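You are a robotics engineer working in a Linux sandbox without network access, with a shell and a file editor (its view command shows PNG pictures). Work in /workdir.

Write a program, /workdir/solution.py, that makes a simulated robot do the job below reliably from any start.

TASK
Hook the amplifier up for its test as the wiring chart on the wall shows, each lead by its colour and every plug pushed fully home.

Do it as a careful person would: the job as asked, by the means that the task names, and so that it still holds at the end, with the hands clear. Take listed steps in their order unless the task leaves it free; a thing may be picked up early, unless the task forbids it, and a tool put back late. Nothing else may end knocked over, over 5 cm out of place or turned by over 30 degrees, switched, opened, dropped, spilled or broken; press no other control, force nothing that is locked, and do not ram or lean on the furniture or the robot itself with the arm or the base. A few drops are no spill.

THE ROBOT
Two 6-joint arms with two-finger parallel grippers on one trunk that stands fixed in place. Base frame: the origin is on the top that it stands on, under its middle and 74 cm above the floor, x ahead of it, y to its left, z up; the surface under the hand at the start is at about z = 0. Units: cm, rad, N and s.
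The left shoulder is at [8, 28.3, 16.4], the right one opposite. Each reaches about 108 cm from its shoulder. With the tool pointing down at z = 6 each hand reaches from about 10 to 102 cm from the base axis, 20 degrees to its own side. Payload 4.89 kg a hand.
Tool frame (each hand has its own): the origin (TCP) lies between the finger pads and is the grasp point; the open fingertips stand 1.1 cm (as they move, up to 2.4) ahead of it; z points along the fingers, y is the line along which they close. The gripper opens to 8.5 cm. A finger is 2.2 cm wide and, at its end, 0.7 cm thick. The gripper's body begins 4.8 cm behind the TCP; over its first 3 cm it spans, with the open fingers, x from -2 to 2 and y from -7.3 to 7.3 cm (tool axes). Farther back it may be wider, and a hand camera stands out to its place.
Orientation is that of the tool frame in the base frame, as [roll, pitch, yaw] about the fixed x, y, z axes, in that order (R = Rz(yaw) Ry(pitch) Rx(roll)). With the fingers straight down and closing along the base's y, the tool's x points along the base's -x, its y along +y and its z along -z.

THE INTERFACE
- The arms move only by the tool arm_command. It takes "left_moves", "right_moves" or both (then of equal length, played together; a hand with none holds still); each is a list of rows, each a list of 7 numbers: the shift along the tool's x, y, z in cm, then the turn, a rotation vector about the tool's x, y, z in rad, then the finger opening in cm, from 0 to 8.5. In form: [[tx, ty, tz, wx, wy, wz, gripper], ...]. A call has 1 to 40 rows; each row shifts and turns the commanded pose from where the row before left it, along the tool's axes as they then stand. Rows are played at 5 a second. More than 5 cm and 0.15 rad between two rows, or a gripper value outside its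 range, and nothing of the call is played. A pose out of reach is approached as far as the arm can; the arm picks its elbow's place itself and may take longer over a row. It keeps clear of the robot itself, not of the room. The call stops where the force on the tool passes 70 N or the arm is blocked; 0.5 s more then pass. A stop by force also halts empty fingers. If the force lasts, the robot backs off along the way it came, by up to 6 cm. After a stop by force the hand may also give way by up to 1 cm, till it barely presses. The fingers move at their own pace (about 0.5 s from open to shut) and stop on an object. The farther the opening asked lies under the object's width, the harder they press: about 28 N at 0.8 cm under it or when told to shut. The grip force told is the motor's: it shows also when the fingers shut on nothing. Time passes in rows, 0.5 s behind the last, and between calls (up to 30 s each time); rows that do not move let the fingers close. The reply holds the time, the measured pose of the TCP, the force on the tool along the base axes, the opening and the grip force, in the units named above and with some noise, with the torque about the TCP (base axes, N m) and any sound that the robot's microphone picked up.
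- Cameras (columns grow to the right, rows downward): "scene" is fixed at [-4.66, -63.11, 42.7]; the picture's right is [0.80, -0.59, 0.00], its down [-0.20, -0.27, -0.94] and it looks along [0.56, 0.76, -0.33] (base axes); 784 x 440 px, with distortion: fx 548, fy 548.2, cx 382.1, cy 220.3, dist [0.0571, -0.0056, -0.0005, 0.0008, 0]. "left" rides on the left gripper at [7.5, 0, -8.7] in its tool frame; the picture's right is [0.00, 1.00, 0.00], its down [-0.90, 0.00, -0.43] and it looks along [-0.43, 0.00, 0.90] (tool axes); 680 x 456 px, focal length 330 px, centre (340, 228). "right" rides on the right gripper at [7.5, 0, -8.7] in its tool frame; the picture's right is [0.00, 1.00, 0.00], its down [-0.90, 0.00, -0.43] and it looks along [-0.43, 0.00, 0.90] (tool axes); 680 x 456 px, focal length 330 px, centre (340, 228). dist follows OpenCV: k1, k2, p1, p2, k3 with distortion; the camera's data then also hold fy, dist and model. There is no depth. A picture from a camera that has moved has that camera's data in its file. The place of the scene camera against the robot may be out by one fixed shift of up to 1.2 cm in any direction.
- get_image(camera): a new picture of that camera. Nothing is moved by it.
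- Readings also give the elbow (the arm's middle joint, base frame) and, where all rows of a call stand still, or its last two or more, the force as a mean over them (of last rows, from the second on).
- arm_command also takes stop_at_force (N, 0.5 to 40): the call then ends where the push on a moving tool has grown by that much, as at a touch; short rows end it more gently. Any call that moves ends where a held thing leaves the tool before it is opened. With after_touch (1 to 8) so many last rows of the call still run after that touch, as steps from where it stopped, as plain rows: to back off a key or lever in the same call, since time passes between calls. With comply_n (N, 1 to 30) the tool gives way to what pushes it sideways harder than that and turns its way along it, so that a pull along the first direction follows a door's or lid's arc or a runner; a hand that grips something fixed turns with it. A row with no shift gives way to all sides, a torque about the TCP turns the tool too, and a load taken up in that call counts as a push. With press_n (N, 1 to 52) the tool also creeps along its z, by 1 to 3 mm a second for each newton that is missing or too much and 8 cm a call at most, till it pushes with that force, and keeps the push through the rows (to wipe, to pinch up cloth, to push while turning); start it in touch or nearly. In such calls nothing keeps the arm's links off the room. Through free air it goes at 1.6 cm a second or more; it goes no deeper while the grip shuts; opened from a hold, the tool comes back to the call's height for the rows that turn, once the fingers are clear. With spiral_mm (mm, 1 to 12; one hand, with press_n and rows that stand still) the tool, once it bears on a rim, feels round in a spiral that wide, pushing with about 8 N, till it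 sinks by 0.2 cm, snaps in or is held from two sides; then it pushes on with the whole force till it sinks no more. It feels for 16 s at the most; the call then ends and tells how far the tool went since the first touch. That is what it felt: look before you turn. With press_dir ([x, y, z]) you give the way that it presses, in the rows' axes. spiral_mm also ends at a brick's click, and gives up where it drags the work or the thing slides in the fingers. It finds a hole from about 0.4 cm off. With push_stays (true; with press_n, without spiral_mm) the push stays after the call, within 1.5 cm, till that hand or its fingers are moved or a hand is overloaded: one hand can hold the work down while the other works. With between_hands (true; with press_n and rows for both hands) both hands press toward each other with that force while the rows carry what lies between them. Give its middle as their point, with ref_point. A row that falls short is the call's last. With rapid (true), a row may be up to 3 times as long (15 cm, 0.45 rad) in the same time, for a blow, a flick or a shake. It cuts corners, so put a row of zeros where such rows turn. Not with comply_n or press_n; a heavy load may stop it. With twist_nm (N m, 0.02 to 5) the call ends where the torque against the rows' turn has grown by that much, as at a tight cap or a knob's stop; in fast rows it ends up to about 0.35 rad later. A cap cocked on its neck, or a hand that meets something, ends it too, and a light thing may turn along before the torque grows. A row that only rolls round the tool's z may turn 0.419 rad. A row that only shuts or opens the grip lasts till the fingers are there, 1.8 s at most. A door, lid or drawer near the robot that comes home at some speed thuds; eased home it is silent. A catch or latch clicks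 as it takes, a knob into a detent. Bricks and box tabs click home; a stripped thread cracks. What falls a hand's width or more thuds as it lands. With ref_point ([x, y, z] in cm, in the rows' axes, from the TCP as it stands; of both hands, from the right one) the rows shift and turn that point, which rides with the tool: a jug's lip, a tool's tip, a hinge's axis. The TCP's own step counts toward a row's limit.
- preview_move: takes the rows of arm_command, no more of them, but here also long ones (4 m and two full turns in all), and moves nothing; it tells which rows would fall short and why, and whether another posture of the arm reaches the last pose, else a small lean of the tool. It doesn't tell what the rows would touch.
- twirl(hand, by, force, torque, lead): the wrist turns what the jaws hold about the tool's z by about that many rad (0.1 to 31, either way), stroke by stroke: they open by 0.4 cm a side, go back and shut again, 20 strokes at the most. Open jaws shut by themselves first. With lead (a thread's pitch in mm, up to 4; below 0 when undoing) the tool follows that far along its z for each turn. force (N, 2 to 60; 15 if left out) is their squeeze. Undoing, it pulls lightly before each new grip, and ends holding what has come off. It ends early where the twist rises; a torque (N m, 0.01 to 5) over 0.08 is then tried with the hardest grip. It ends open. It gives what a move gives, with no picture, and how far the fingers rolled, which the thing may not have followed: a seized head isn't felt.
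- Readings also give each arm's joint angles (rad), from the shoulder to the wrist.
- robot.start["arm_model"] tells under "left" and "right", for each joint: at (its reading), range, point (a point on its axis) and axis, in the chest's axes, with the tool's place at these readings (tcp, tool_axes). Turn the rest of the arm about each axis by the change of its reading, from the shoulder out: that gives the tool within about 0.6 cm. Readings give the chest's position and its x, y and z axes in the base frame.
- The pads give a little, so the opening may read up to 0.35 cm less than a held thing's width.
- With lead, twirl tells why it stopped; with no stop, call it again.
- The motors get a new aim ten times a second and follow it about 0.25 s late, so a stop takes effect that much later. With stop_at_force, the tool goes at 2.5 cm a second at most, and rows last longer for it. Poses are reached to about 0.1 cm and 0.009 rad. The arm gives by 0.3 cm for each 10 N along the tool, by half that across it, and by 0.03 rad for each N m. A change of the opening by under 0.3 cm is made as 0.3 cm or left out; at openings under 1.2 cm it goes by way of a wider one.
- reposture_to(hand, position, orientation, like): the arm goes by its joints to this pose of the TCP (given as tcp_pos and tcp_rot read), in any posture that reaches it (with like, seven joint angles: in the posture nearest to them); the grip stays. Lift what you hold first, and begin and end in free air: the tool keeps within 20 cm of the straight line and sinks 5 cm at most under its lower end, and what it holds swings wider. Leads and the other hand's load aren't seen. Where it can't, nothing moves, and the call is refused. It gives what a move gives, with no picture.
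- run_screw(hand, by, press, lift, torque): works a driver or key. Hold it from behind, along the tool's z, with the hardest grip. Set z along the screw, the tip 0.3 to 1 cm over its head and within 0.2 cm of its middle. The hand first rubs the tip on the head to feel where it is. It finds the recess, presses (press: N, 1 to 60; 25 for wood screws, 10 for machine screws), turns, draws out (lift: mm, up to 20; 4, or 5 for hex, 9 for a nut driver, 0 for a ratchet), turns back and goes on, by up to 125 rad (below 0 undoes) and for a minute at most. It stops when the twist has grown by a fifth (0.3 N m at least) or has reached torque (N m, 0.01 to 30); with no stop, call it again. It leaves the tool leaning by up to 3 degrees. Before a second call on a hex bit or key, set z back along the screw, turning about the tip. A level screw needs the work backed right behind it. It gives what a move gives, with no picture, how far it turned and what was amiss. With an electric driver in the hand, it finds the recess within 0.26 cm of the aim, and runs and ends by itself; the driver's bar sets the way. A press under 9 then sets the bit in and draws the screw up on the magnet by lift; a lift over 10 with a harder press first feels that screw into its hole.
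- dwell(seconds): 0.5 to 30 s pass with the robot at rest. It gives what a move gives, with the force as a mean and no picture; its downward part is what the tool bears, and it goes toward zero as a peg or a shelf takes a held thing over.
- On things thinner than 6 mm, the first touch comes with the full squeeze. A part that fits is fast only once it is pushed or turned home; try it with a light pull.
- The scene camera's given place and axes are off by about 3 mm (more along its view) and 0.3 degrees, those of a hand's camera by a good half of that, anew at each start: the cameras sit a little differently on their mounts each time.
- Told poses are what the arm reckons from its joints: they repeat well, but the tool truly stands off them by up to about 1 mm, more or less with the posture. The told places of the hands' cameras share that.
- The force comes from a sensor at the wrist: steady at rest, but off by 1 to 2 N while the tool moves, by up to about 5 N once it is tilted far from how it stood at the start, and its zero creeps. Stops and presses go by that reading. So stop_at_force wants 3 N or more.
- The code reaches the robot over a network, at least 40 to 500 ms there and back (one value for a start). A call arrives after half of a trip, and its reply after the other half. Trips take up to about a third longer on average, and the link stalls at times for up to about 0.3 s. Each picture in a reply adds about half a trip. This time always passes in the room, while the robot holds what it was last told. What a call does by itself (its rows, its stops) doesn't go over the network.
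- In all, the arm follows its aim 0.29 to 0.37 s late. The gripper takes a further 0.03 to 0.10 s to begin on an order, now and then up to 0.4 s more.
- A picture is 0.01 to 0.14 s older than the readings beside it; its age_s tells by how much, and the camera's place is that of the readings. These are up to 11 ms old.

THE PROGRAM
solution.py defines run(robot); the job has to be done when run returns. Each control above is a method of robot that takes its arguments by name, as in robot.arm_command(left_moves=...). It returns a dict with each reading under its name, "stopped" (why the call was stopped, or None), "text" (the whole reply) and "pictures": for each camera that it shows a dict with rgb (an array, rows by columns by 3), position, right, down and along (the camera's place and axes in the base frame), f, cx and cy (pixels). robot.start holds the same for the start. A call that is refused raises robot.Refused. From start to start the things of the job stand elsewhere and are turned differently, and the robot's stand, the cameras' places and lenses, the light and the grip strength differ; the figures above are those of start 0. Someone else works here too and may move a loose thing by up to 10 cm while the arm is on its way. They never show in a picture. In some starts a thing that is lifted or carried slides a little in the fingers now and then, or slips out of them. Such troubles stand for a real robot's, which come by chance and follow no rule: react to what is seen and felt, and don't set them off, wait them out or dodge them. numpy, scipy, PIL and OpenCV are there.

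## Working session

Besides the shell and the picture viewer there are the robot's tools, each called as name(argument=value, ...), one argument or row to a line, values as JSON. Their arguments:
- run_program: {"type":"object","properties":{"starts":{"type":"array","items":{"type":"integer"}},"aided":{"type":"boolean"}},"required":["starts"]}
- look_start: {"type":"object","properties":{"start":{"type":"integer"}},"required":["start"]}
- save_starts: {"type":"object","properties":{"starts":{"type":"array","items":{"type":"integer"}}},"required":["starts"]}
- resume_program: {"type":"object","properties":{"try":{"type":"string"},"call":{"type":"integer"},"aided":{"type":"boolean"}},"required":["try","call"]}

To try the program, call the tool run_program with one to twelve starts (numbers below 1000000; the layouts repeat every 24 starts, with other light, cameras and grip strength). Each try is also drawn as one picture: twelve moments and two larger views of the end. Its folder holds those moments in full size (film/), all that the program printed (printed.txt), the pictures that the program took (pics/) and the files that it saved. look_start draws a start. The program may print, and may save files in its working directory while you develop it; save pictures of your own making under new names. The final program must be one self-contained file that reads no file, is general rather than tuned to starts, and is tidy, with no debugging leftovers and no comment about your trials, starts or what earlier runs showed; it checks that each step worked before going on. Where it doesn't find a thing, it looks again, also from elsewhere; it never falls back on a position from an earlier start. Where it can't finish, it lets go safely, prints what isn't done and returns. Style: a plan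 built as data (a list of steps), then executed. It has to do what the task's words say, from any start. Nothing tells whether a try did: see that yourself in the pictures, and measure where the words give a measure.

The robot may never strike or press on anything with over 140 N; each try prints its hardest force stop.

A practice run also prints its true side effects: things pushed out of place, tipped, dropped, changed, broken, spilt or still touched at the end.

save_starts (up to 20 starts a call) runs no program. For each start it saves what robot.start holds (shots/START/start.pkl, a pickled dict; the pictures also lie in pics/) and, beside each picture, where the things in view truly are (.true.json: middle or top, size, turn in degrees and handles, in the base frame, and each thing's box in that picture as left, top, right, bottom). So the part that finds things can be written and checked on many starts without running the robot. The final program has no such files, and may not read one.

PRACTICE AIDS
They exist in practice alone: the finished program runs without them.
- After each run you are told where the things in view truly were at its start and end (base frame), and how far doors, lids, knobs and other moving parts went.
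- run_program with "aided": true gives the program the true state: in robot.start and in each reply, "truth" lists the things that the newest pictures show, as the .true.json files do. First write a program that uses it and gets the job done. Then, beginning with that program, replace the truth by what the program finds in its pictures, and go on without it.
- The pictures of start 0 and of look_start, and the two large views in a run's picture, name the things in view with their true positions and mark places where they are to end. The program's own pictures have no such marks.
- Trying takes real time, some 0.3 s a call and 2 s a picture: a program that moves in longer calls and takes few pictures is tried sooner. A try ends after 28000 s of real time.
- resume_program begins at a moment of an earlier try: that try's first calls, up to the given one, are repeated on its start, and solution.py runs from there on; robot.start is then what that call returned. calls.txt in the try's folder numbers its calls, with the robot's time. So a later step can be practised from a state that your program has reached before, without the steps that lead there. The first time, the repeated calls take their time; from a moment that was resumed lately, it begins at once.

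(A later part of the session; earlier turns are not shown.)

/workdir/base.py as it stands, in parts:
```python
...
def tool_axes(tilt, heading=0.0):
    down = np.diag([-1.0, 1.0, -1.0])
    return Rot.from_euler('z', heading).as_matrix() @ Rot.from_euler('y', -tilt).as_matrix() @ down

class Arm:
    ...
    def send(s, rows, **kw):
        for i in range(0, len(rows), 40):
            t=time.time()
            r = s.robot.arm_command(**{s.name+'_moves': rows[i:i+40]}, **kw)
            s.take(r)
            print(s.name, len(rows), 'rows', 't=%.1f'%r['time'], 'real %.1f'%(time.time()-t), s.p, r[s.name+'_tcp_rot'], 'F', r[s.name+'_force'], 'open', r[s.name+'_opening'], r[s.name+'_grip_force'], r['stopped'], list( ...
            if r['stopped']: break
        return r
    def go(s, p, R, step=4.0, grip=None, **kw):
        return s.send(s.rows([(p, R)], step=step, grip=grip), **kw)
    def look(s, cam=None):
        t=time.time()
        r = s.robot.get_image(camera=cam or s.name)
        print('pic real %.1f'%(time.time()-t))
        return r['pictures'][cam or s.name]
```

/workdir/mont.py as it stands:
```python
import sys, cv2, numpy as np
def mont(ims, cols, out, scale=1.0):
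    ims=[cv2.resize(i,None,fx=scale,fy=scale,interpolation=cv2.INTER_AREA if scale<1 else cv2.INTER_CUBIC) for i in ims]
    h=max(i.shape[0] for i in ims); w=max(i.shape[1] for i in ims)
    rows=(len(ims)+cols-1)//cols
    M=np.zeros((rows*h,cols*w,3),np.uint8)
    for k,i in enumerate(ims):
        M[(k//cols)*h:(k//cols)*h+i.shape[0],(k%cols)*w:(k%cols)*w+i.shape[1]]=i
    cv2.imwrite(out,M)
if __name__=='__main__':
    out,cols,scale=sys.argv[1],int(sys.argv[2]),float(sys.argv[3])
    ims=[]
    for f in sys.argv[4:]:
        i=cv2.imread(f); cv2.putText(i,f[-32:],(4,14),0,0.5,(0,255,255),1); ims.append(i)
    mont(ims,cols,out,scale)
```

```bash
cd /workdir; ls runs/003_start0 runs/003_start0/*/; cat runs/003_start0/calls.txt | cut -c1-200; head -30 runs/003_start0/printed.txt
```

```text
runs/003_start0:
calls.txt
film
film.png
pics
printed.txt
solution.py

runs/003_start0/film/:
00_0s.png
01_0s.png
02_6s.png
03_6s.png
04_10s.png
05_10s.png
06_17s.png
07_17s.png
08_22s.png
09_22s.png
10_26s.png
11_26s.png

runs/003_start0/pics/:
000_left.json
000_left.png
000_right.json
000_right.png
000_scene.json
000_scene.png
003_left.json
003_left.png
006_left.json
006_left.png
008_left.json
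008_left.png
010_left.json
010_left.png
012_left.json
012_left.png
013_right.json
013_right.png
014_scene.json
014_scene.png
016_left.json
016_left.png
018_left.json
018_left.png
020_left.json
020_left.png
024_right.json
024_right.png
026_right.json
026_right.png
029_right.json
029_right.png
031_right.json
031_right.png
033_right.json
033_right.png
1 2.1 s arm_command
2 4.5 s arm_command
3 4.5 s get_image
4 5.8 s arm_command
5 5.9 s get_image
6 7.8 s arm_command
7 7.8 s get_image
8 8.7 s arm_command
9 8.8 s get_image
10 9.7 s arm_command
11 9.7 s get_image
12 9.8 s get_image
13 9.9 s get_image
14 10.8 s arm_command
15 10.9 s get_image
16 12.8 s arm_command
17 12.8 s get_image
18 14.5 s arm_command
19 14.5 s get_image
20 16.6 s arm_command
21 18.9 s arm_command
22 18.9 s get_image
23 20.4 s arm_command
24 20.5 s get_image
25 22.2 s arm_command
26 22.2 s get_image
27 23.7 s arm_command
28 23.8 s get_image
29 25.7 s arm_command
30 25.7 s get_image
right 7 rows t=2.1 real 1.2 [ 35.94 -20.02  30.01] [3.138, 0.002, 3.141] F [0.3, 0.0, -0.2] open 8.53 0.0 None []
time: 2.1
left_tcp_pos: [44.59, 34.12, 27.85]
left_tcp_rot: [-3.141, 0.0, 3.14]
left_force: [-0.1, 0.1, 0.1]
left_torque: [-0.01, -0.01, 0.0]
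left_opening: 8.53
left_grip_force: 0.1
left_joint angles: [-0.147, -0.283, 0.0, 1.984, 1.702, 1.571, -0.147]
left_elbow: [-5.6, 39.59, 57.19]
right_tcp_pos: [35.94, -20.02, 30.01]
right_tcp_rot: [3.138, 0.002, 3.141]
right_force: [0.3, 0.0, -0.2]
right_torque: [0.0, 0.06, -0.01]
right_opening: 8.53
right_grip_force: 0.0
right_joint angles: [0.262, -0.351, 0.0, 1.976, 1.628, 1.569, 0.262]
right_elbow: [-8.3, -45.1, 56.31]
right joints allow a turn about the tool's z of: [2.793, -3.316]
chest position: [-0.0, -0.02, 16.39]
chest axes: [[1.0, -0.0001, 0.0], [0.0001, 1.0, 0.0], [0.0, 0.0, 1.0]]
left 8 rows t=4.5 real 1.3 [36.53 24.84 31.96] [3.141, 0.995, -3.128] F [-1.4, 2.2, 0.5] open 8.53 0.0 stopped in row 8 (left hand): the arm was blocked (forearm on something outside); the commanded pose is now the measured one []
pic real 0.4
left 3 rows t=5.8 real 0.8 [48.05 24.   33.96] [-3.135, 1.044, -3.136] F [-1.9, 2.3, 0.6] open 8.53 0.1 None []
pic real 0.5
left 8 rows t=7.8 real 1.1 [39.48 35.51 19.72] [3.136, 0.74, 3.14] F [-1.6, 1.8, 0.6] open 8.53 0.0 None []
pic real 0.4
left 4 rows t=8.7 real 0.5 [39.49 35.5  19.76] [3.136, 0.736, 3.14] F [-1.4, 1.7, 0.4] open 8.53 0.0 None []
pic real 0.3
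left 4 rows t=9.7 real 0.5 [39.49 35.5  19.76] [3.136, 0.736, 3.14] F [-1.4, 1.7, 0.4] open 8.53 0.0 None []
```

View /workdir/runs/003_start0/film.png

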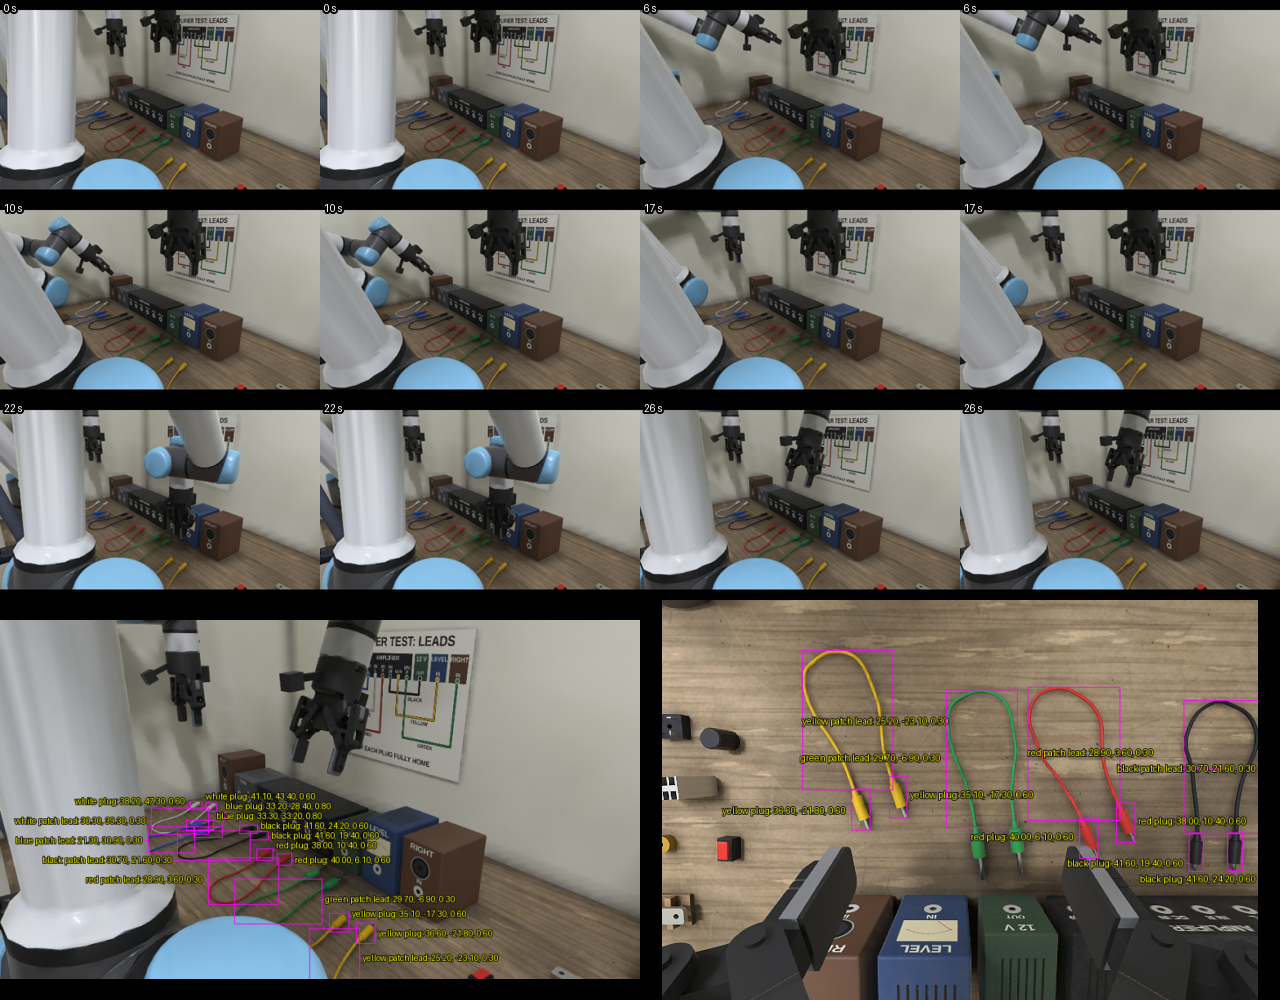

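```bash
cd /workdir; cat > mrot.py <<'E'
import sys,cv2
from mont import mont
out,cols,scale=sys.argv[1],int(sys.argv[2]),float(sys.argv[3])
ims=[]
for f in sys.argv[4:]:
    i=cv2.imread(f)
    if 'scene' not in f: i=cv2.rotate(i,cv2.ROTATE_180)
    cv2.putText(i,f[-34:],(4,14),0,0.5,(0,255,255),1); ims.append(i)
mont(ims,cols,out,scale)
E
cd runs/003_start0/pics; python ../../../mrot.py /workdir/v/a.png 3 1 006_left.png 008_left.png 018_left.png 020_left.png 024_right.png 026_right.png 029_right.png 031_right.png 013_right.png
```

```text
(no output)
```

View /workdir/v/a.png

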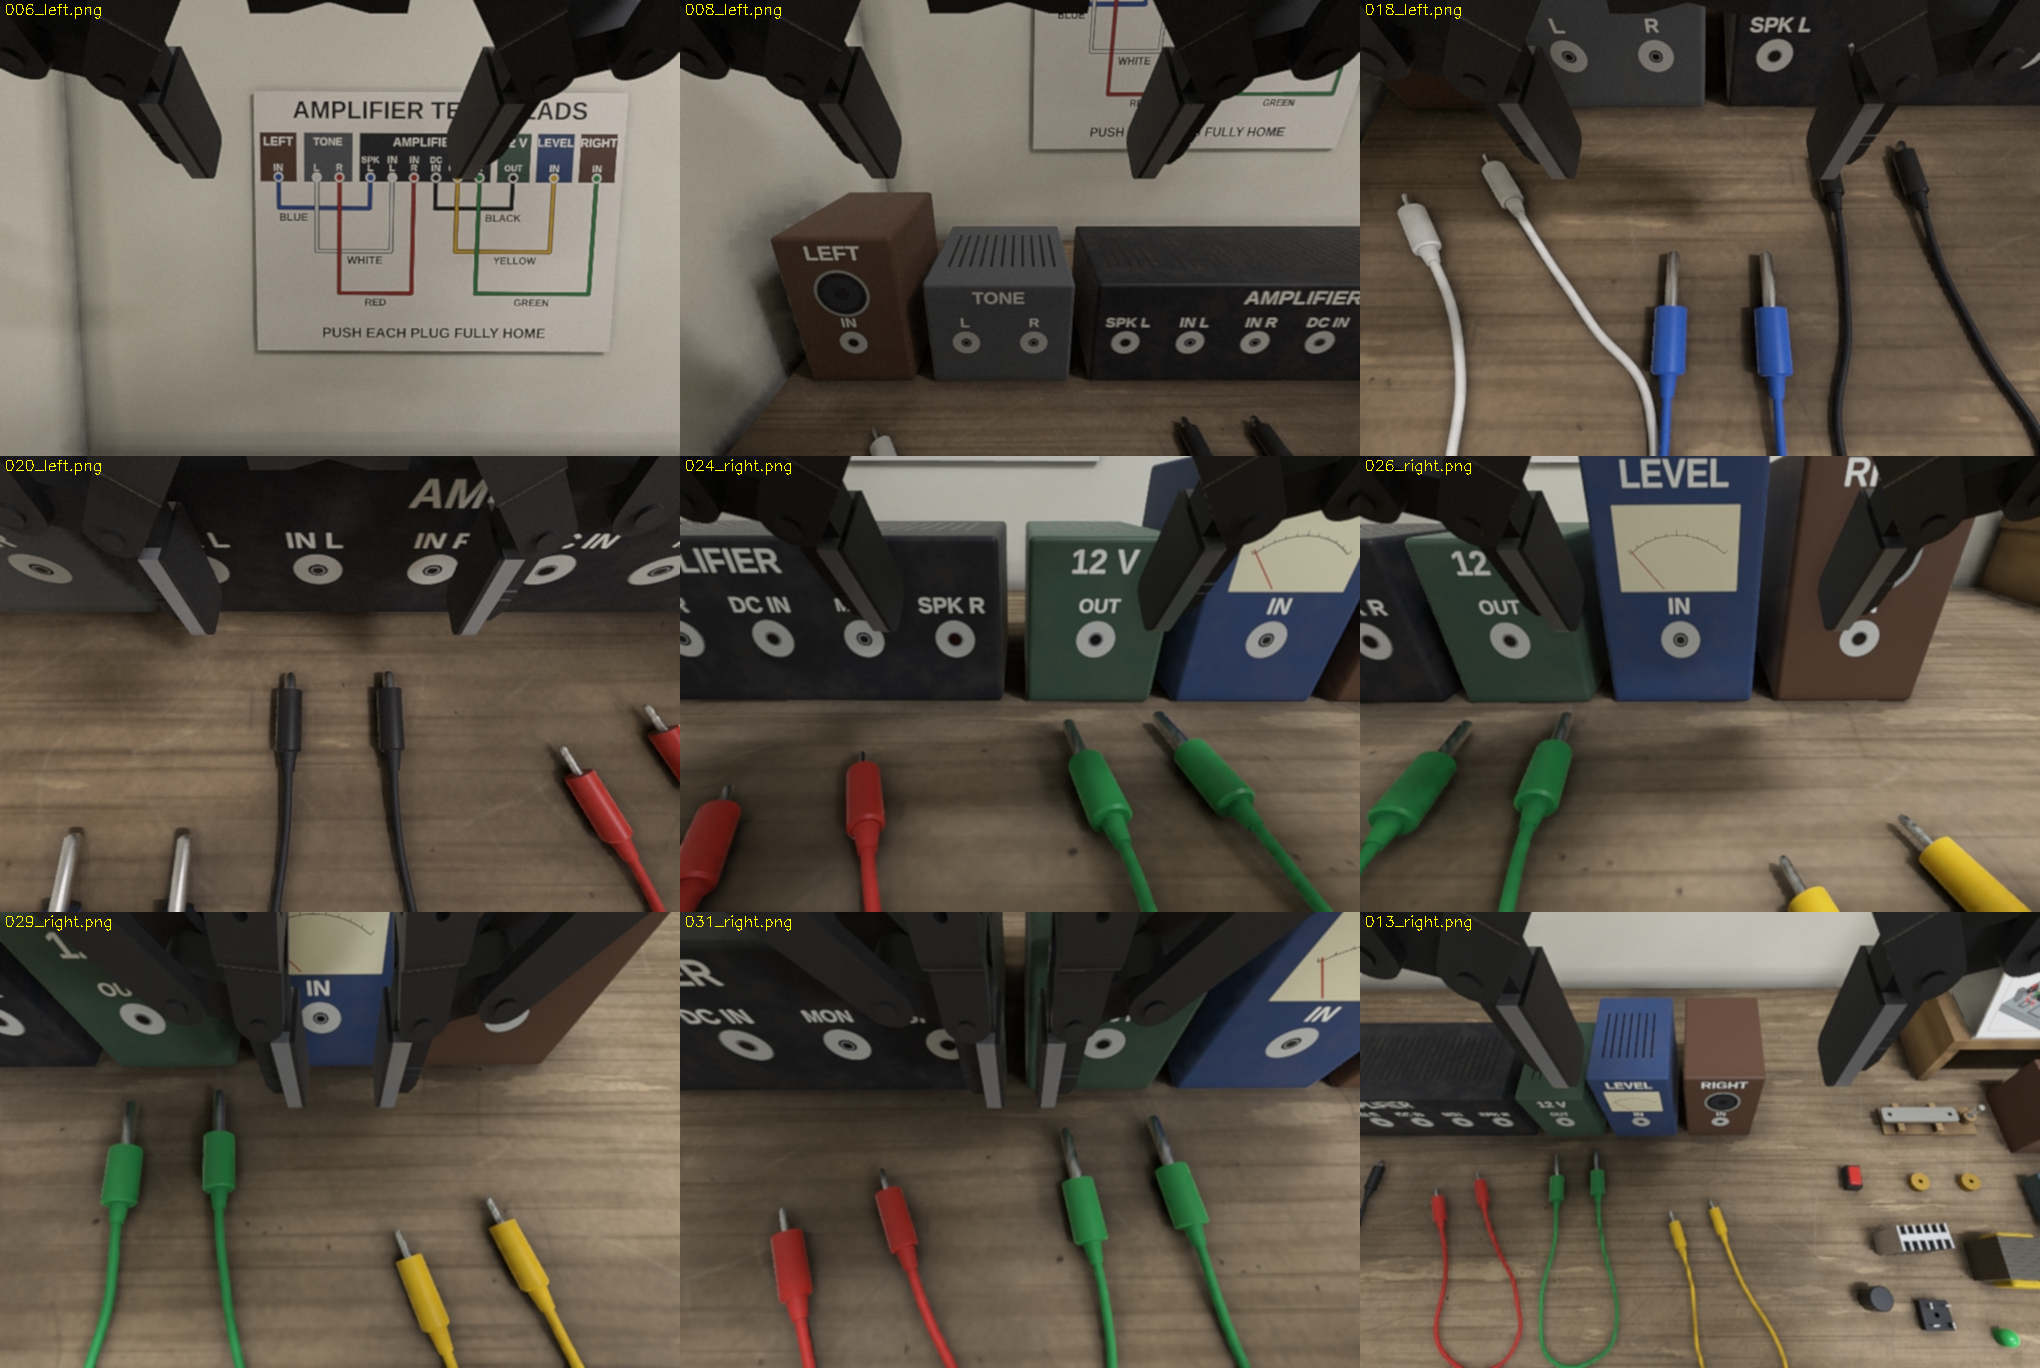

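```bash
cd /workdir; cat > cam.py <<'E'
import json, cv2, numpy as np
def load(path):
    d=json.load(open(path[:-4]+'.json'))
    d={k:(np.array(v,float) if isinstance(v,list) else v) for k,v in d.items()}
    d['rgb']=cv2.imread(path)[:,:,::-1].copy()
    return d
def ray(c,u,v):
    u=np.asarray(u,float)[...,None]; v=np.asarray(v,float)[...,None]
    r=c['along']+(u-c['cx'])/c['f']*c['right']+(v-c['cy'])/c['f']*c['down']
    return r/np.linalg.norm(r,axis=-1,keepdims=True)
def proj(c,P):
    d=np.asarray(P,float)-c['position']; z=d@c['along']
    return np.stack([c['cx']+c['f']*(d@c['right'])/z, c['cy']+c['f']*(d@c['down'])/z],-1)
def hit(c,u,v,axis,val):
    r=ray(c,u,v); t=(val-c['position'][axis])/r[...,axis]
    return c['position']+r*t[...,None]
def tri(obs):
    A=np.zeros((3,3)); b=np.zeros(3)
    for c,u,v in obs:
        r=ray(c,u,v); M=np.eye(3)-np.outer(r,r); A+=M; b+=M@c['position']
    return np.linalg.solve(A,b)
def front(c,x,y0,y1,z0,z1,ppc):
    Y,Z=np.meshgrid(np.arange(y1,y0,-1/ppc),np.arange(z1,z0,-1/ppc))
    uv=proj(c,np.stack([np.full_like(Y,x),Y,Z],-1)).astype(np.float32)
    return cv2.remap(c['rgb'],uv[...,0],uv[...,1],cv2.INTER_CUBIC)
def top(c,z,x0,x1,y0,y1,ppc):
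    Y,X=np.meshgrid(np.arange(y1,y0,-1/ppc),np.arange(x1,x0,-1/ppc))
    uv=proj(c,np.stack([X,Y,np.full_like(Y,z)],-1)).astype(np.float32)
    return cv2.remap(c['rgb'],uv[...,0],uv[...,1],cv2.INTER_CUBIC)
E
python - <<'E'
from cam import *
P='runs/003_start0/pics/'
c={k:load(P+k+'.png') for k in ['003_left','006_left','008_left','018_left','020_left','024_right','026_right','029_right','031_right','013_right','000_left','000_right']}
def o(k,x,y): return (c[k],679-x,455-y)
print('12V',tri([o('024_right',1095-680,638-456),o('026_right',1510-1360,640-456),o('029_right',143,1019-912)]))
print('LEVEL',tri([o('024_right',1266-680,639-456),o('026_right',1680-1360,639-456),o('029_right',320,1018-912),o('031_right',1291-680,1043-912)]))
print('TONE R',tri([o('008_left',1034-680,342),o('018_left',1655-1360,56),o('020_left',41,569-456)]))
k='008_left'
for n,x,y in [('LEFT',853,342),('TL',966,342),('TR',1034,342),('SL',1125,342),('IL',1190,342),('IR',1254,342),('DC',1320,342),('left top l',773,238),('left top r',901,238),('left bot l',812,379),('tone top',926,283),('tone top r',1074,283),('amp top',1075,283),('amp bot',1078,379)]:
    print(n,hit(*o(k,x-680,y),0,51.0))
print('back of left top', hit(*o(k,835-680,193),2,11), hit(*o(k,931-680,193),2,11))
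print('table edge left', hit(c['000_left'],557,0,2,0), hit(c['000_left'],520,170,2,0), 'back', hit(c['000_left'],340,350,2,0))
for k in c: print(k,c[k]['position'],c[k]['along'])
E
```

```text
12V [47.18107395 -4.2184731   4.21832091]
LEVEL [ 47.1908518  -13.24096437   4.25845458]
TONE R [47.43589785 34.35619729  3.90673844]
LEFT [51.         50.02407395  0.89555217]
TL [51.         40.11453852  0.8545118 ]
TR [51.         34.14921517  0.82980639]
SL [51.         26.16378233  0.79673469]
IL [51.         20.45820043  0.773105  ]
IR [51.         14.83901092  0.74983311]
DC [51.          9.04278104  0.725828  ]
left top l [51.         54.1835474  10.89952518]
left top r [51.         44.42655577 10.86124033]
left bot l [51.         54.65920262 -3.40276312]
tone top [51.         42.95995997  6.87270338]
tone top r [51.         30.99622359  6.82472133]
amp top [51.         30.91536632  6.82439705]
amp bot [51.         30.01214385 -3.50715836]
back of left top [62.82386781 55.54390107 11.        ] [62.68541726 45.00890156 11.        ]
table edge left [31.14280694 54.09840688  0.        ] [47.19049382 54.40565653  0.        ] back [74.55940378 33.94122156  0.        ]
003_left [25.1  24.58 30.38] [ 0.9912  0.0115 -0.1315]
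006_left [36.69 23.91 31.8 ] [ 0.9967 -0.003  -0.0816]
008_left [28.05 35.4  21.1 ] [ 0.9258  0.001  -0.3779]
018_left [30.41 31.83 16.68] [ 0.4317  0.004  -0.902 ]
020_left [39.15 21.94 15.94] [ 0.2645 -0.003  -0.9644]
024_right [30.77 -0.2  10.78] [ 0.8693 -0.0018 -0.4942]
026_right [ 30.78 -14.21  10.76] [ 8.700e-01 -4.000e-04 -4.931e-01]
029_right [ 34.52 -14.12  16.76] [ 4.287e-01 -2.000e-04 -9.035e-01]
031_right [36.41 -0.17 16.59] [ 0.4283 -0.0027 -0.9036]
013_right [ 28.43 -20.17  38.69] [ 4.307e-01 -9.000e-04 -9.025e-01]
000_left [37.03 34.05 36.54] [ 0.4297 -0.0014 -0.903 ]
000_right [39.97  1.07 40.73] [ 4.307e-01 -7.000e-04 -9.025e-01]
```

```bash
cd /workdir; python - <<'E'
from cam import *
P='runs/003_start0/pics/'
c={k:load(P+k+'.png') for k in ['003_left','006_left','008_left','018_left','020_left','024_right','026_right','029_right','031_right','013_right','000_left','000_right']}
def o(k,x,y): return (c[k],679-x,455-y)
k='008_left'
for n,x,y in [('LEFT',853,342),('TL',966,342),('TR',1034,342),('SL',1125,342),('IL',1190,342),('IR',1254,342),('DC',1320,342),('left top l',773,238),('left top r',901,238),('left bot l',812,379),('tone top',926,283),('tone top r',1074,283),('amp top',1075,283),('amp bot',1078,379)]:
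    print(n,hit(*o(k,x-680,y),0,47.2).round(2))
k='024_right'
for n,x,y in [('DC',773,638),('MON',864,638),('SR',955,638),('12',1095,638),('LEV',1266,639)]:
    print(n,hit(*o(k,x-680,y-456),0,47.2).round(2))
print('RIGHT',hit(*o('026_right',1859-1360,638-456),0,47.2))
print('chart bl',tri([o('006_left',254,351),o('008_left',1033-680,149)]))
print('corner',tri([o('006_left',82,400),o('008_left',890-680,180)]))
for n,x,y in [('tl',253,92),('tr',629,94),('bl',254,351),('br',609,353),('corner',68,100),('corner',84,420)]:
    print(n,hit(*o('006_left',x,y),0,74.5).round(2))
ims=[front(c[k],47.2,-28,56,-1,15,22) for k in ['008_left','024_right','026_right','013_right']]
cv2.imwrite('v/a.png',np.vstack(ims)[:,:,::-1])
E
```

```text
LEFT [47.2  47.6   4.24]
TL [47.2  39.33  4.21]
TR [47.2  34.36  4.19]
SL [47.2  27.69  4.16]
IL [47.2  22.93  4.14]
IR [47.2  18.24  4.12]
DC [47.2  13.41  4.1 ]
left top l [47.2  51.07 12.59]
left top r [47.2  42.93 12.56]
left bot l [47.2  51.47  0.65]
tone top [47.2  41.71  9.23]
tone top r [47.2  31.73  9.19]
amp top [47.2  31.66  9.19]
amp bot [47.2  30.9   0.57]
DC [47.2  12.88  4.12]
MON [47.2   8.03  4.15]
SR [47.2   3.19  4.18]
12 [47.2  -4.26  4.22]
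LEV [ 47.2  -13.38   4.21]
RIGHT [ 47.2        -22.73840751   4.17689526]
chart bl [74.00221515 33.59817882 14.02042864]
corner [71.51254209 52.47780584  9.95822066]
tl [74.5  33.42 43.75]
tr [74.5  -8.55 43.71]
bl [74.5  33.84 13.9 ]
br [74.5  -8.42 13.74]
corner [74.5  54.02 42.8 ]
corner [74.5  54.49  5.24]
```

View /workdir/v/a.png

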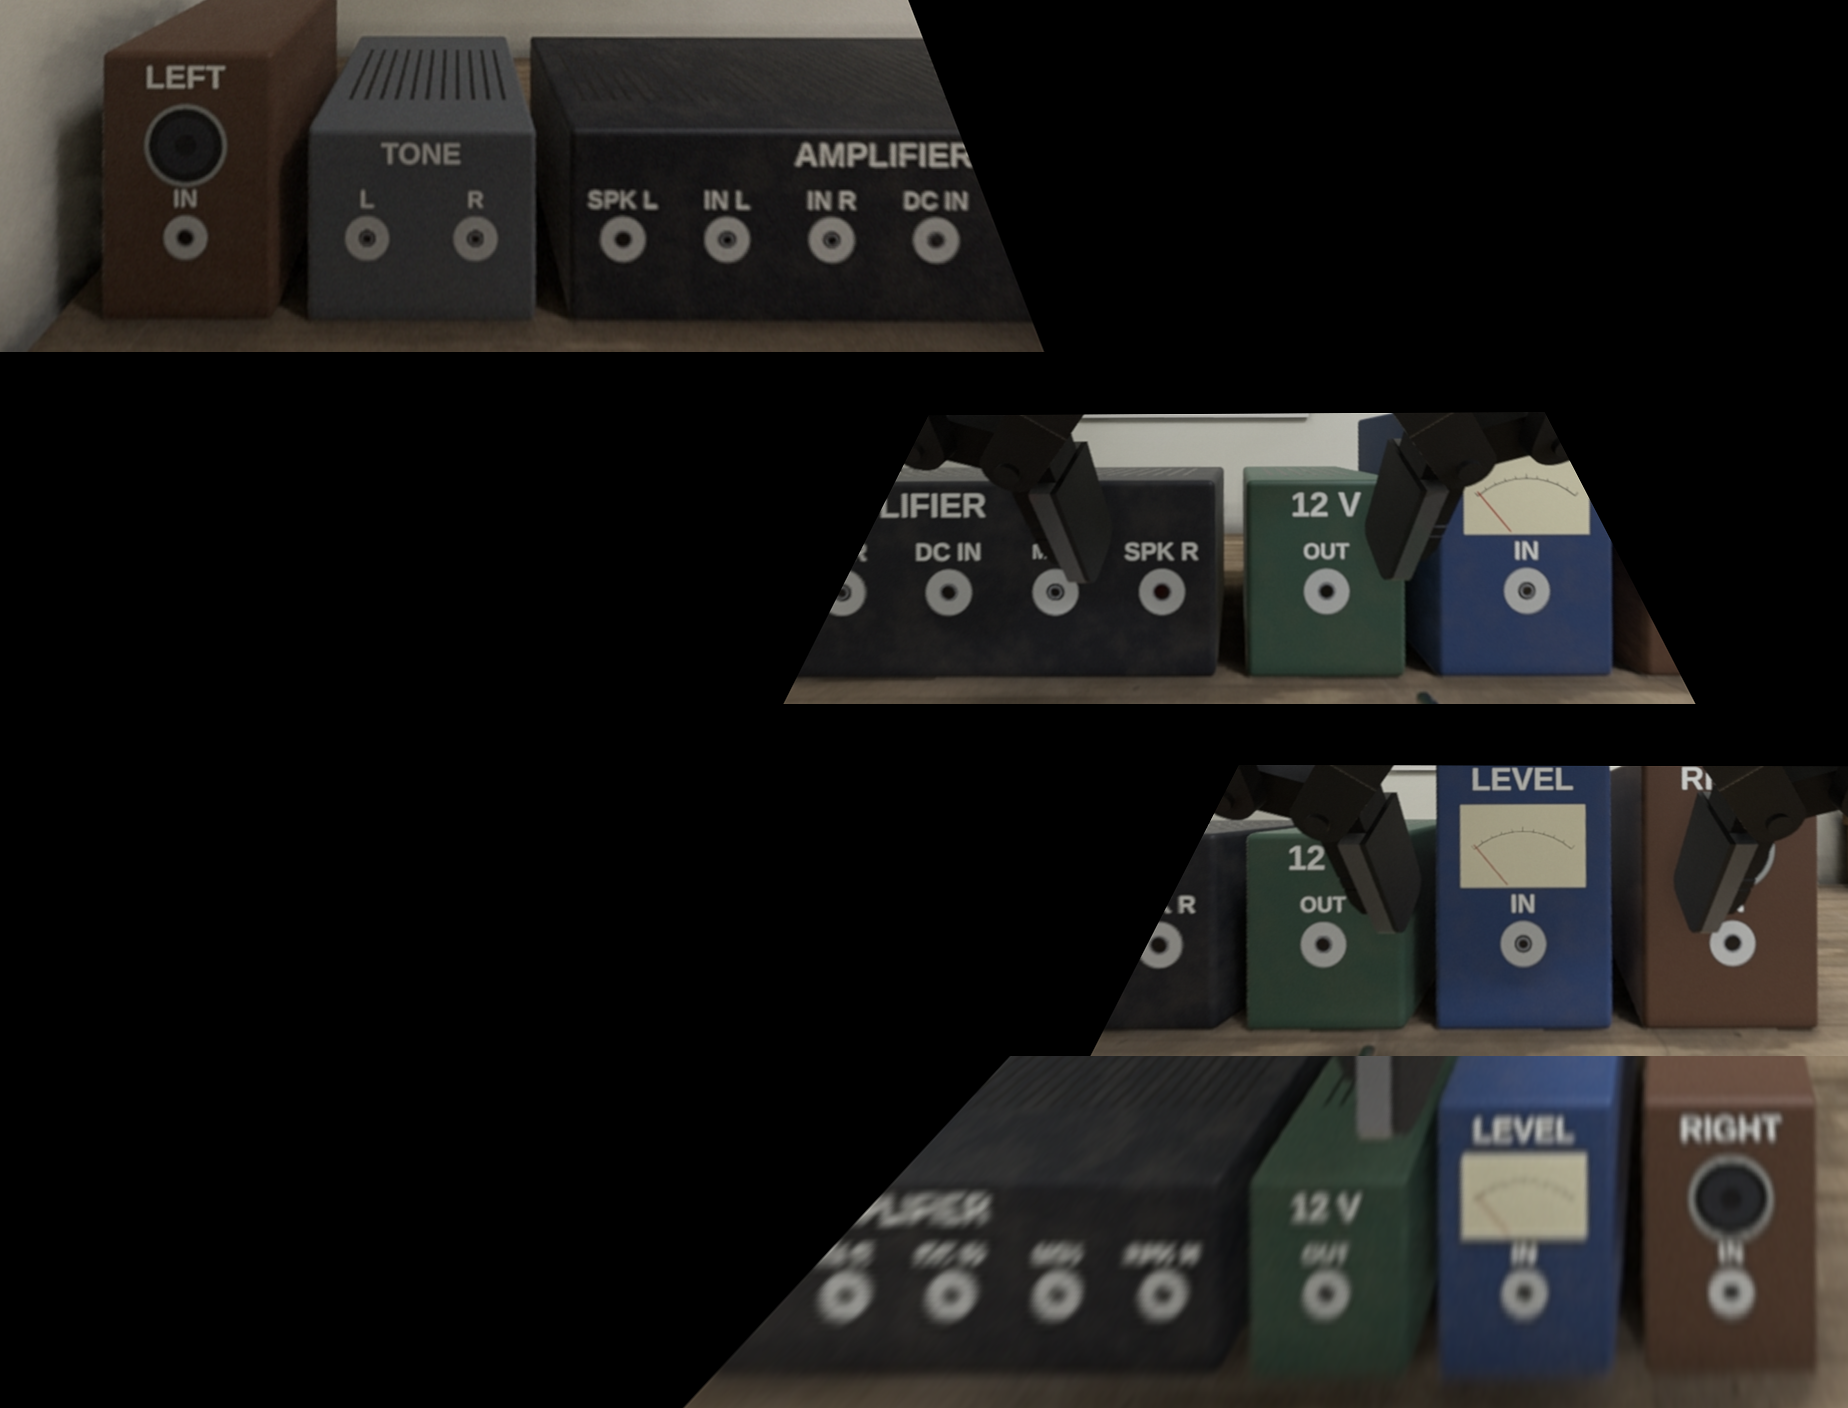

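```bash
cd /workdir; cat > kin.py <<'E'
import numpy as np, pickle
from scipy.spatial.transform import Rotation as Rot
from base import tool_axes
class Kin:
    def __init__(s, start, name):
        m=start['arm_model'][name]; J=[0,1,3,4,5,6]
        c=np.array(start['chest position'])
        s.at=np.array(m['at'])[J]; s.rng=np.array(m['range'])[J]
        s.pt=np.array(m['point'])[J]+c; s.ax=np.array(m['axis'])[J]; s.ax/=np.linalg.norm(s.ax,axis=1)[:,None]
        s.tcp=np.array(m['tcp'])+c; s.Rt=np.array(m['tool_axes']).T
    def fk(s,q):
        R=np.eye(3); t=np.zeros(3); P=[];A=[]
        for i in range(6):
            p=R@s.pt[i]+t; a=R@s.ax[i]; P.append(p); A.append(a)
            Q=Rot.from_rotvec(a*(q[i]-s.at[i])).as_matrix()
            R=Q@R; t=Q@(t-p)+p
        return R@s.tcp+t, R@s.Rt, np.array(P), np.array(A)
    def ik(s,p,Rg,q=None):
        q=(s.at if q is None else q).copy()
        for it in range(100):
            x,R,P,A=s.fk(q)
            e=np.r_[(p-x)/30,Rot.from_matrix(Rg@R.T).as_rotvec()]
            if np.linalg.norm(e)<1e-4: return q
            Jm=np.vstack([np.cross(A,x-P).T/30,A.T])
            dq=Jm.T@np.linalg.solve(Jm@Jm.T+1e-4*np.eye(6),e)
            q+=dq*min(1,0.2/np.abs(dq).max())
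        return None
E
python - <<'E'
from kin import *
np.set_printoptions(precision=2,suppress=True)
st=pickle.load(open('shots/0/start.pkl','rb'))
K=Kin(st,'left')
for p,r in [([36.53,24.84,31.96],[3.141,0.995,-3.128]),([48.05,24,33.96],[-3.135,1.044,-3.136]),([39.48,35.51,19.72],[3.136,0.74,3.14]),([35.93,40.08,24.91],[-3.135,0.003,3.14]),([40,47.3,1],[np.pi,0,np.pi]),([45,47.6,4],[np.pi,0,np.pi]),([45,47.6,4],[np.pi,0.3,np.pi])]:
    q=K.ik(np.array(p),Rot.from_euler('xyz',r).as_matrix()); print(p,r,q); print(K.fk(q)[2])
E
```

```text
[36.53, 24.84, 31.96] [3.141, 0.995, -3.128] [ 0.32 -0.72  2.59  2.84  1.85  0.18]
[[  6.    41.98  16.39]
 [  1.72  28.86  16.39]
 [-20.84  50.    48.36]
 [ 14.79  38.37  36.89]
 [ 10.85  26.3   36.89]
 [ 24.61  24.67  39.69]]
[48.05, 24, 33.96] [-3.135, 1.044, -3.136] [ 0.2  -0.37  2.43  3.1   1.74  0.1 ]
[[ 6.   41.98 16.39]
 [ 3.27 28.46 16.39]
 [-9.25 44.34 56.  ]
 [24.64 37.5  37.53]
 [22.12 25.05 37.53]
 [35.77 24.02 41.1 ]]
[39.48, 35.51, 19.72] [3.136, 0.74, 3.14] [-0.45 -0.86  2.77  2.6   1.28 -0.34]
[[  6.    41.98  16.39]
 [ 12.01  29.56  16.39]
 [-22.61  27.35  44.22]
 [ 10.68  43.47  31.23]
 [ 16.21  32.04  31.23]
 [ 29.9   35.44  30.21]]
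[35.93, 40.08, 24.91] [-3.135, 0.003, 3.14] [-0.41 -0.55  2.21  1.66  1.56 -0.41]
[[  6.    41.98  16.39]
 [ 11.45  29.31  16.39]
 [-14.21  32.52  52.57]
 [ 21.65  47.95  49.12]
 [ 26.67  36.29  49.12]
 [ 35.88  40.17  39.12]]
[40, 47.3, 1] [3.141592653589793, 0, 3.141592653589793] [-0.56  0.04  2.57  2.6   1.57 -0.55]
[[ 6.   41.98 16.39]
 [13.27 30.25 16.39]
 [ 7.73 42.23 58.86]
 [24.81 52.82 25.21]
 [31.5  42.03 25.21]
 [40.   47.3  15.21]]
[45, 47.6, 4] [3.141592653589793, 0, 3.141592653589793] [-0.49  0.06  2.41  2.47  1.57 -0.49]
[[ 6.   41.98 16.39]
 [12.49 29.81 16.39]
 [ 8.6  42.57 58.81]
 [30.2  54.09 28.21]
 [36.17 42.89 28.21]
 [45.   47.59 18.21]]
[45, 47.6, 4] [3.141592653589793, 0.3, 3.141592653589793] [-0.6   0.02  2.62  2.88  1.4  -0.58]
[[ 6.   41.98 16.39]
 [13.81 30.61 16.39]
 [ 6.94 41.77 58.89]
 [22.67 52.58 24.65]
 [29.86 42.11 24.65]
 [40.8  47.6  17.57]]
```

```bash
cd /workdir; python - <<'E'
from cam import *
from mont import mont
P='runs/003_start0/pics/'
def strip(k,ctr,yaw,r,ppc=90):
    c=load(P+k+'.png'); h=np.radians(yaw-90); a=np.array([np.cos(h),np.sin(h),0]); b=np.array([-np.sin(h),np.cos(h),0])
    S,T=np.meshgrid(np.arange(-5,5,1/ppc),np.arange(1.5,-1.5,-1/ppc))
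    uv=proj(c,np.array([*ctr,r])+S[...,None]*a+T[...,None]*b).astype(np.float32)-0.5
    im=cv2.remap(c['rgb'],uv[...,0],uv[...,1],cv2.INTER_CUBIC)[:,:,::-1].copy()
    for i in range(11): cv2.line(im,(i*ppc,0),(i*ppc,25),(0,255,255),1); cv2.putText(im,str(i-5),(i*ppc+3,25),0,0.5,(0,255,255))
    for i in range(4): cv2.line(im,(0,i*ppc),(25,i*ppc),(0,255,255),1)
    cv2.putText(im,k+str(c['position'].round(1)),(30,260),0,0.5,(0,255,255))
    return im
mont([strip('018_left',(33.3,33.2),89,0.75),strip('018_left',(33.2,28.4),89,0.75),strip('020_left',(41.6,24.2),91,0.6),strip('020_left',(41.6,19.4),91,0.6),strip('029_right',(35.1,-17.3),108,0.6),strip('029_right',(36.6,-21.8),108,0.6),strip('031_right',(38,10.4),115,0.6),strip('018_left',(38.2,47.3),127,0.6)],2,'v/a.png')
E
```

```text
(no output)
```

View /workdir/v/a.png

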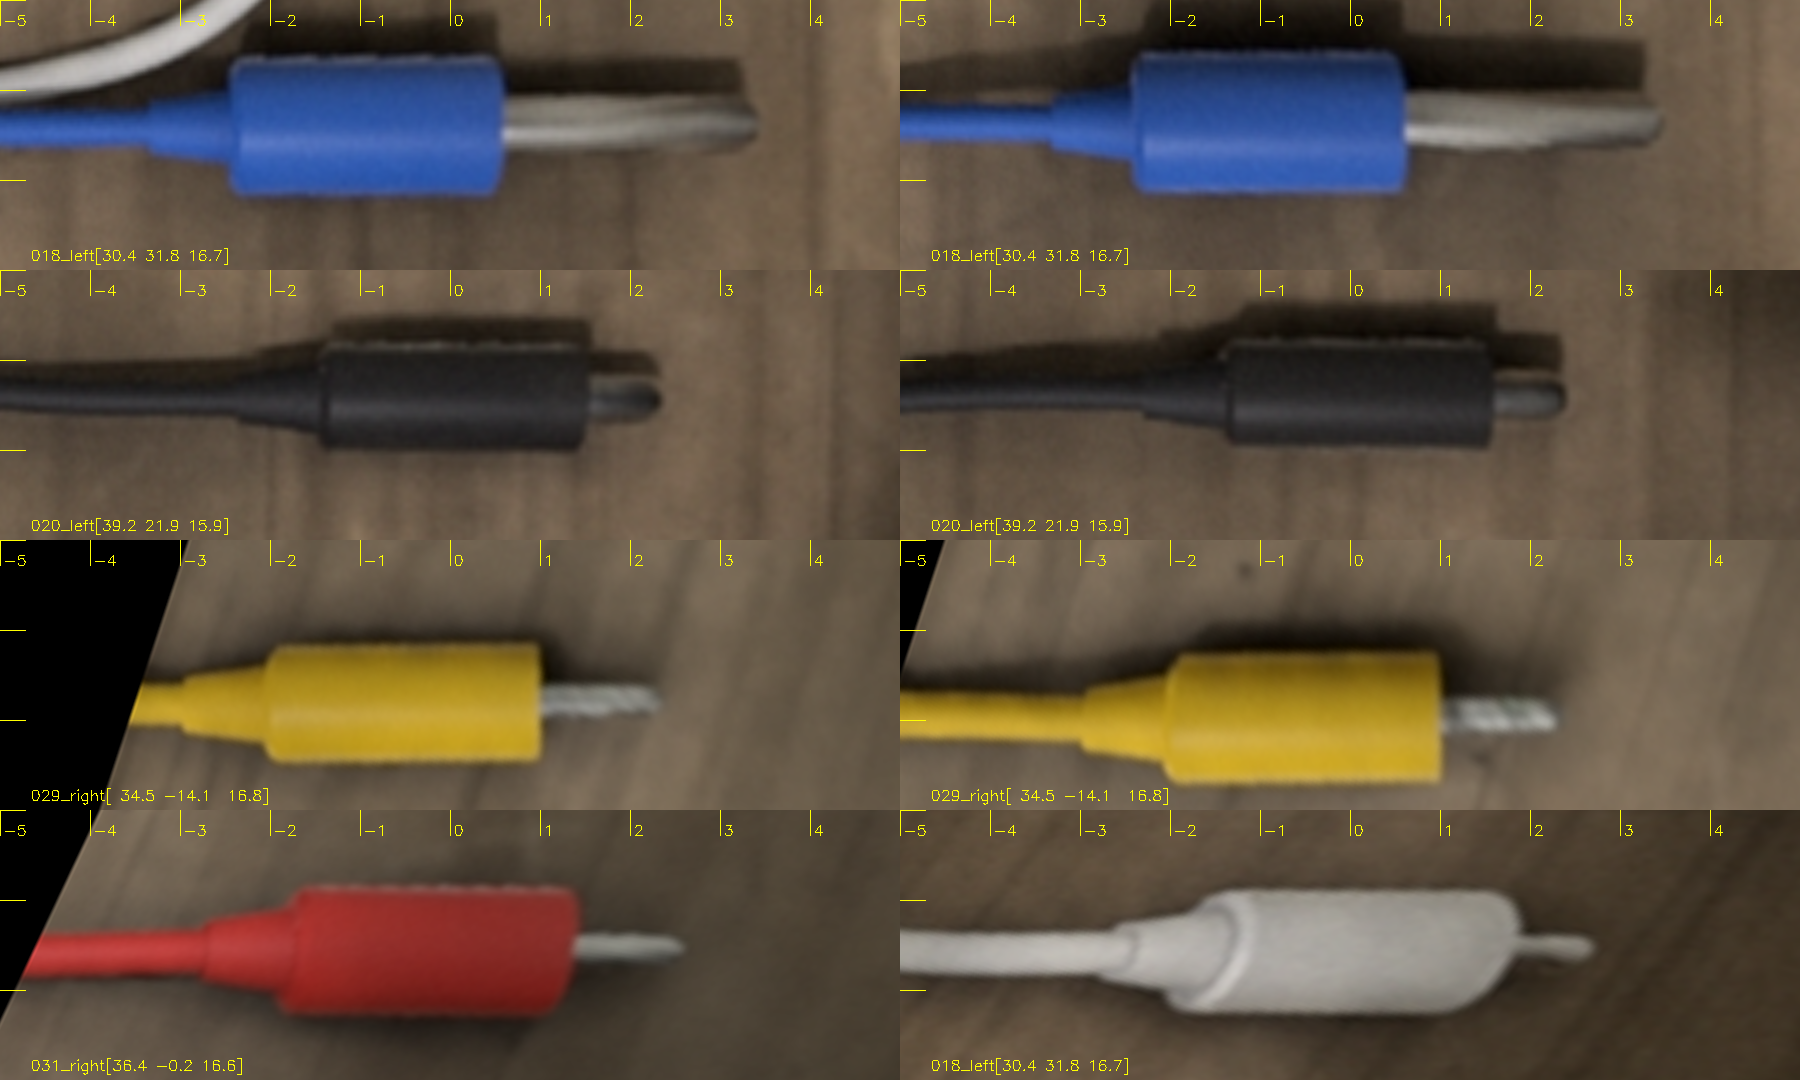

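```bash
cd /workdir; cat base.py > solution.py; cat >> solution.py <<'E'
def show(r, arm):
    print('   ', [l for l in r['text'].split('\n') if not any(k in l for k in ('chest','joint','elbow','_rot','_pos','time','opening','grip_force')) and not l.startswith('left' if arm.name=='right' else 'right')], [(t['centre'],t['yaw'],t['tilt']) for t in r.get('truth',[]) if t['name']=='yellow plug'])
def run(robot):
    L, R = Arm(robot,'left'), Arm(robot,'right')
    d=np.radians
    print(type(robot.start['truth']))
    def one(ctr, yaw, sock, err):
        h=d(yaw-90); a=np.array([np.cos(h),np.sin(h),0])
        G=tool_axes(d(12),h); g=np.array([*ctr,0.6])+a*(-0.35)
        p=g-G[:,2]*2.0
        R.go(p+[0,0,8],G,grip=2.8); R.look()
        R.go(p+[0,0,2],G); 
        r=R.go(p-[0,0,1],G,step=0.3,stop_at_force=4); show(r,R)
        print('touch z',R.p[2],'nominal',p[2])
        R.go(p+[0,0,max(0,R.p[2]-p[2]+0.15)],G); R.look()
        r=R.send([[0,0,0,0,0,0,0.0]]); R.grip=0.0; show(r,R); R.look()
        tip=R.R.T@(np.array([*ctr,0.6])+a*2.6-R.p); print('tip in tool',tip)
        R.go(R.p+[0,0,5],G); R.look()
        G=tool_axes(d(12),0)
        s=np.array(sock)+err
        R.go(s-[1.5,0,0]-G@tip,G); R.look(); L.look()
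        R.go(s-[0.6,0,0]-G@tip,G); R.look(); r=robot.get_image(camera='scene'); show(r,R)
        for i in range(14):
            r=R.go(s+[-0.6+0.2*(i+1),0,0]-G@tip,G); show(r,R); print('tip',R.p+R.R@tip)
            if r['right_force'][0]<-38: break
        R.look(); r=robot.get_image(camera='scene'); show(r,R)
        r=R.go(R.p-[0.3,0,0],G); show(r,R)
        r=R.send([[0,0,0,0,0,0,2.6]]); R.grip=2.6
        R.go(R.p+[-0.5,0,3],G); R.look()
        R.go(R.p+[-5,0,10],tool_axes(-0.2)); r=robot.get_image(camera='right'); show(r,R)
        return r
    r=one((36.6,-21.8),108,(47.4,-13.35,4.05),np.zeros(3))
    t=[t for t in r['truth'] if t['name']=='yellow plug' and t['centre'][2]<2][0]
    one(t['centre'][:2],t['yaw'],(47.4,8.05,4.05),np.array([0,0.2,0]))
    R.go([30,-25,25],tool_axes(0)); R.look('scene')
    G=Rot.from_euler('x',d(55)).as_matrix()@tool_axes(0)
    L.go([42,42,24],G,grip=0); L.look()
    r=L.go([42,62,24],G,step=0.5,stop_at_force=4); show(r,L)
    L.go([42,42,24],G)
E
```

```text
(no output)
```

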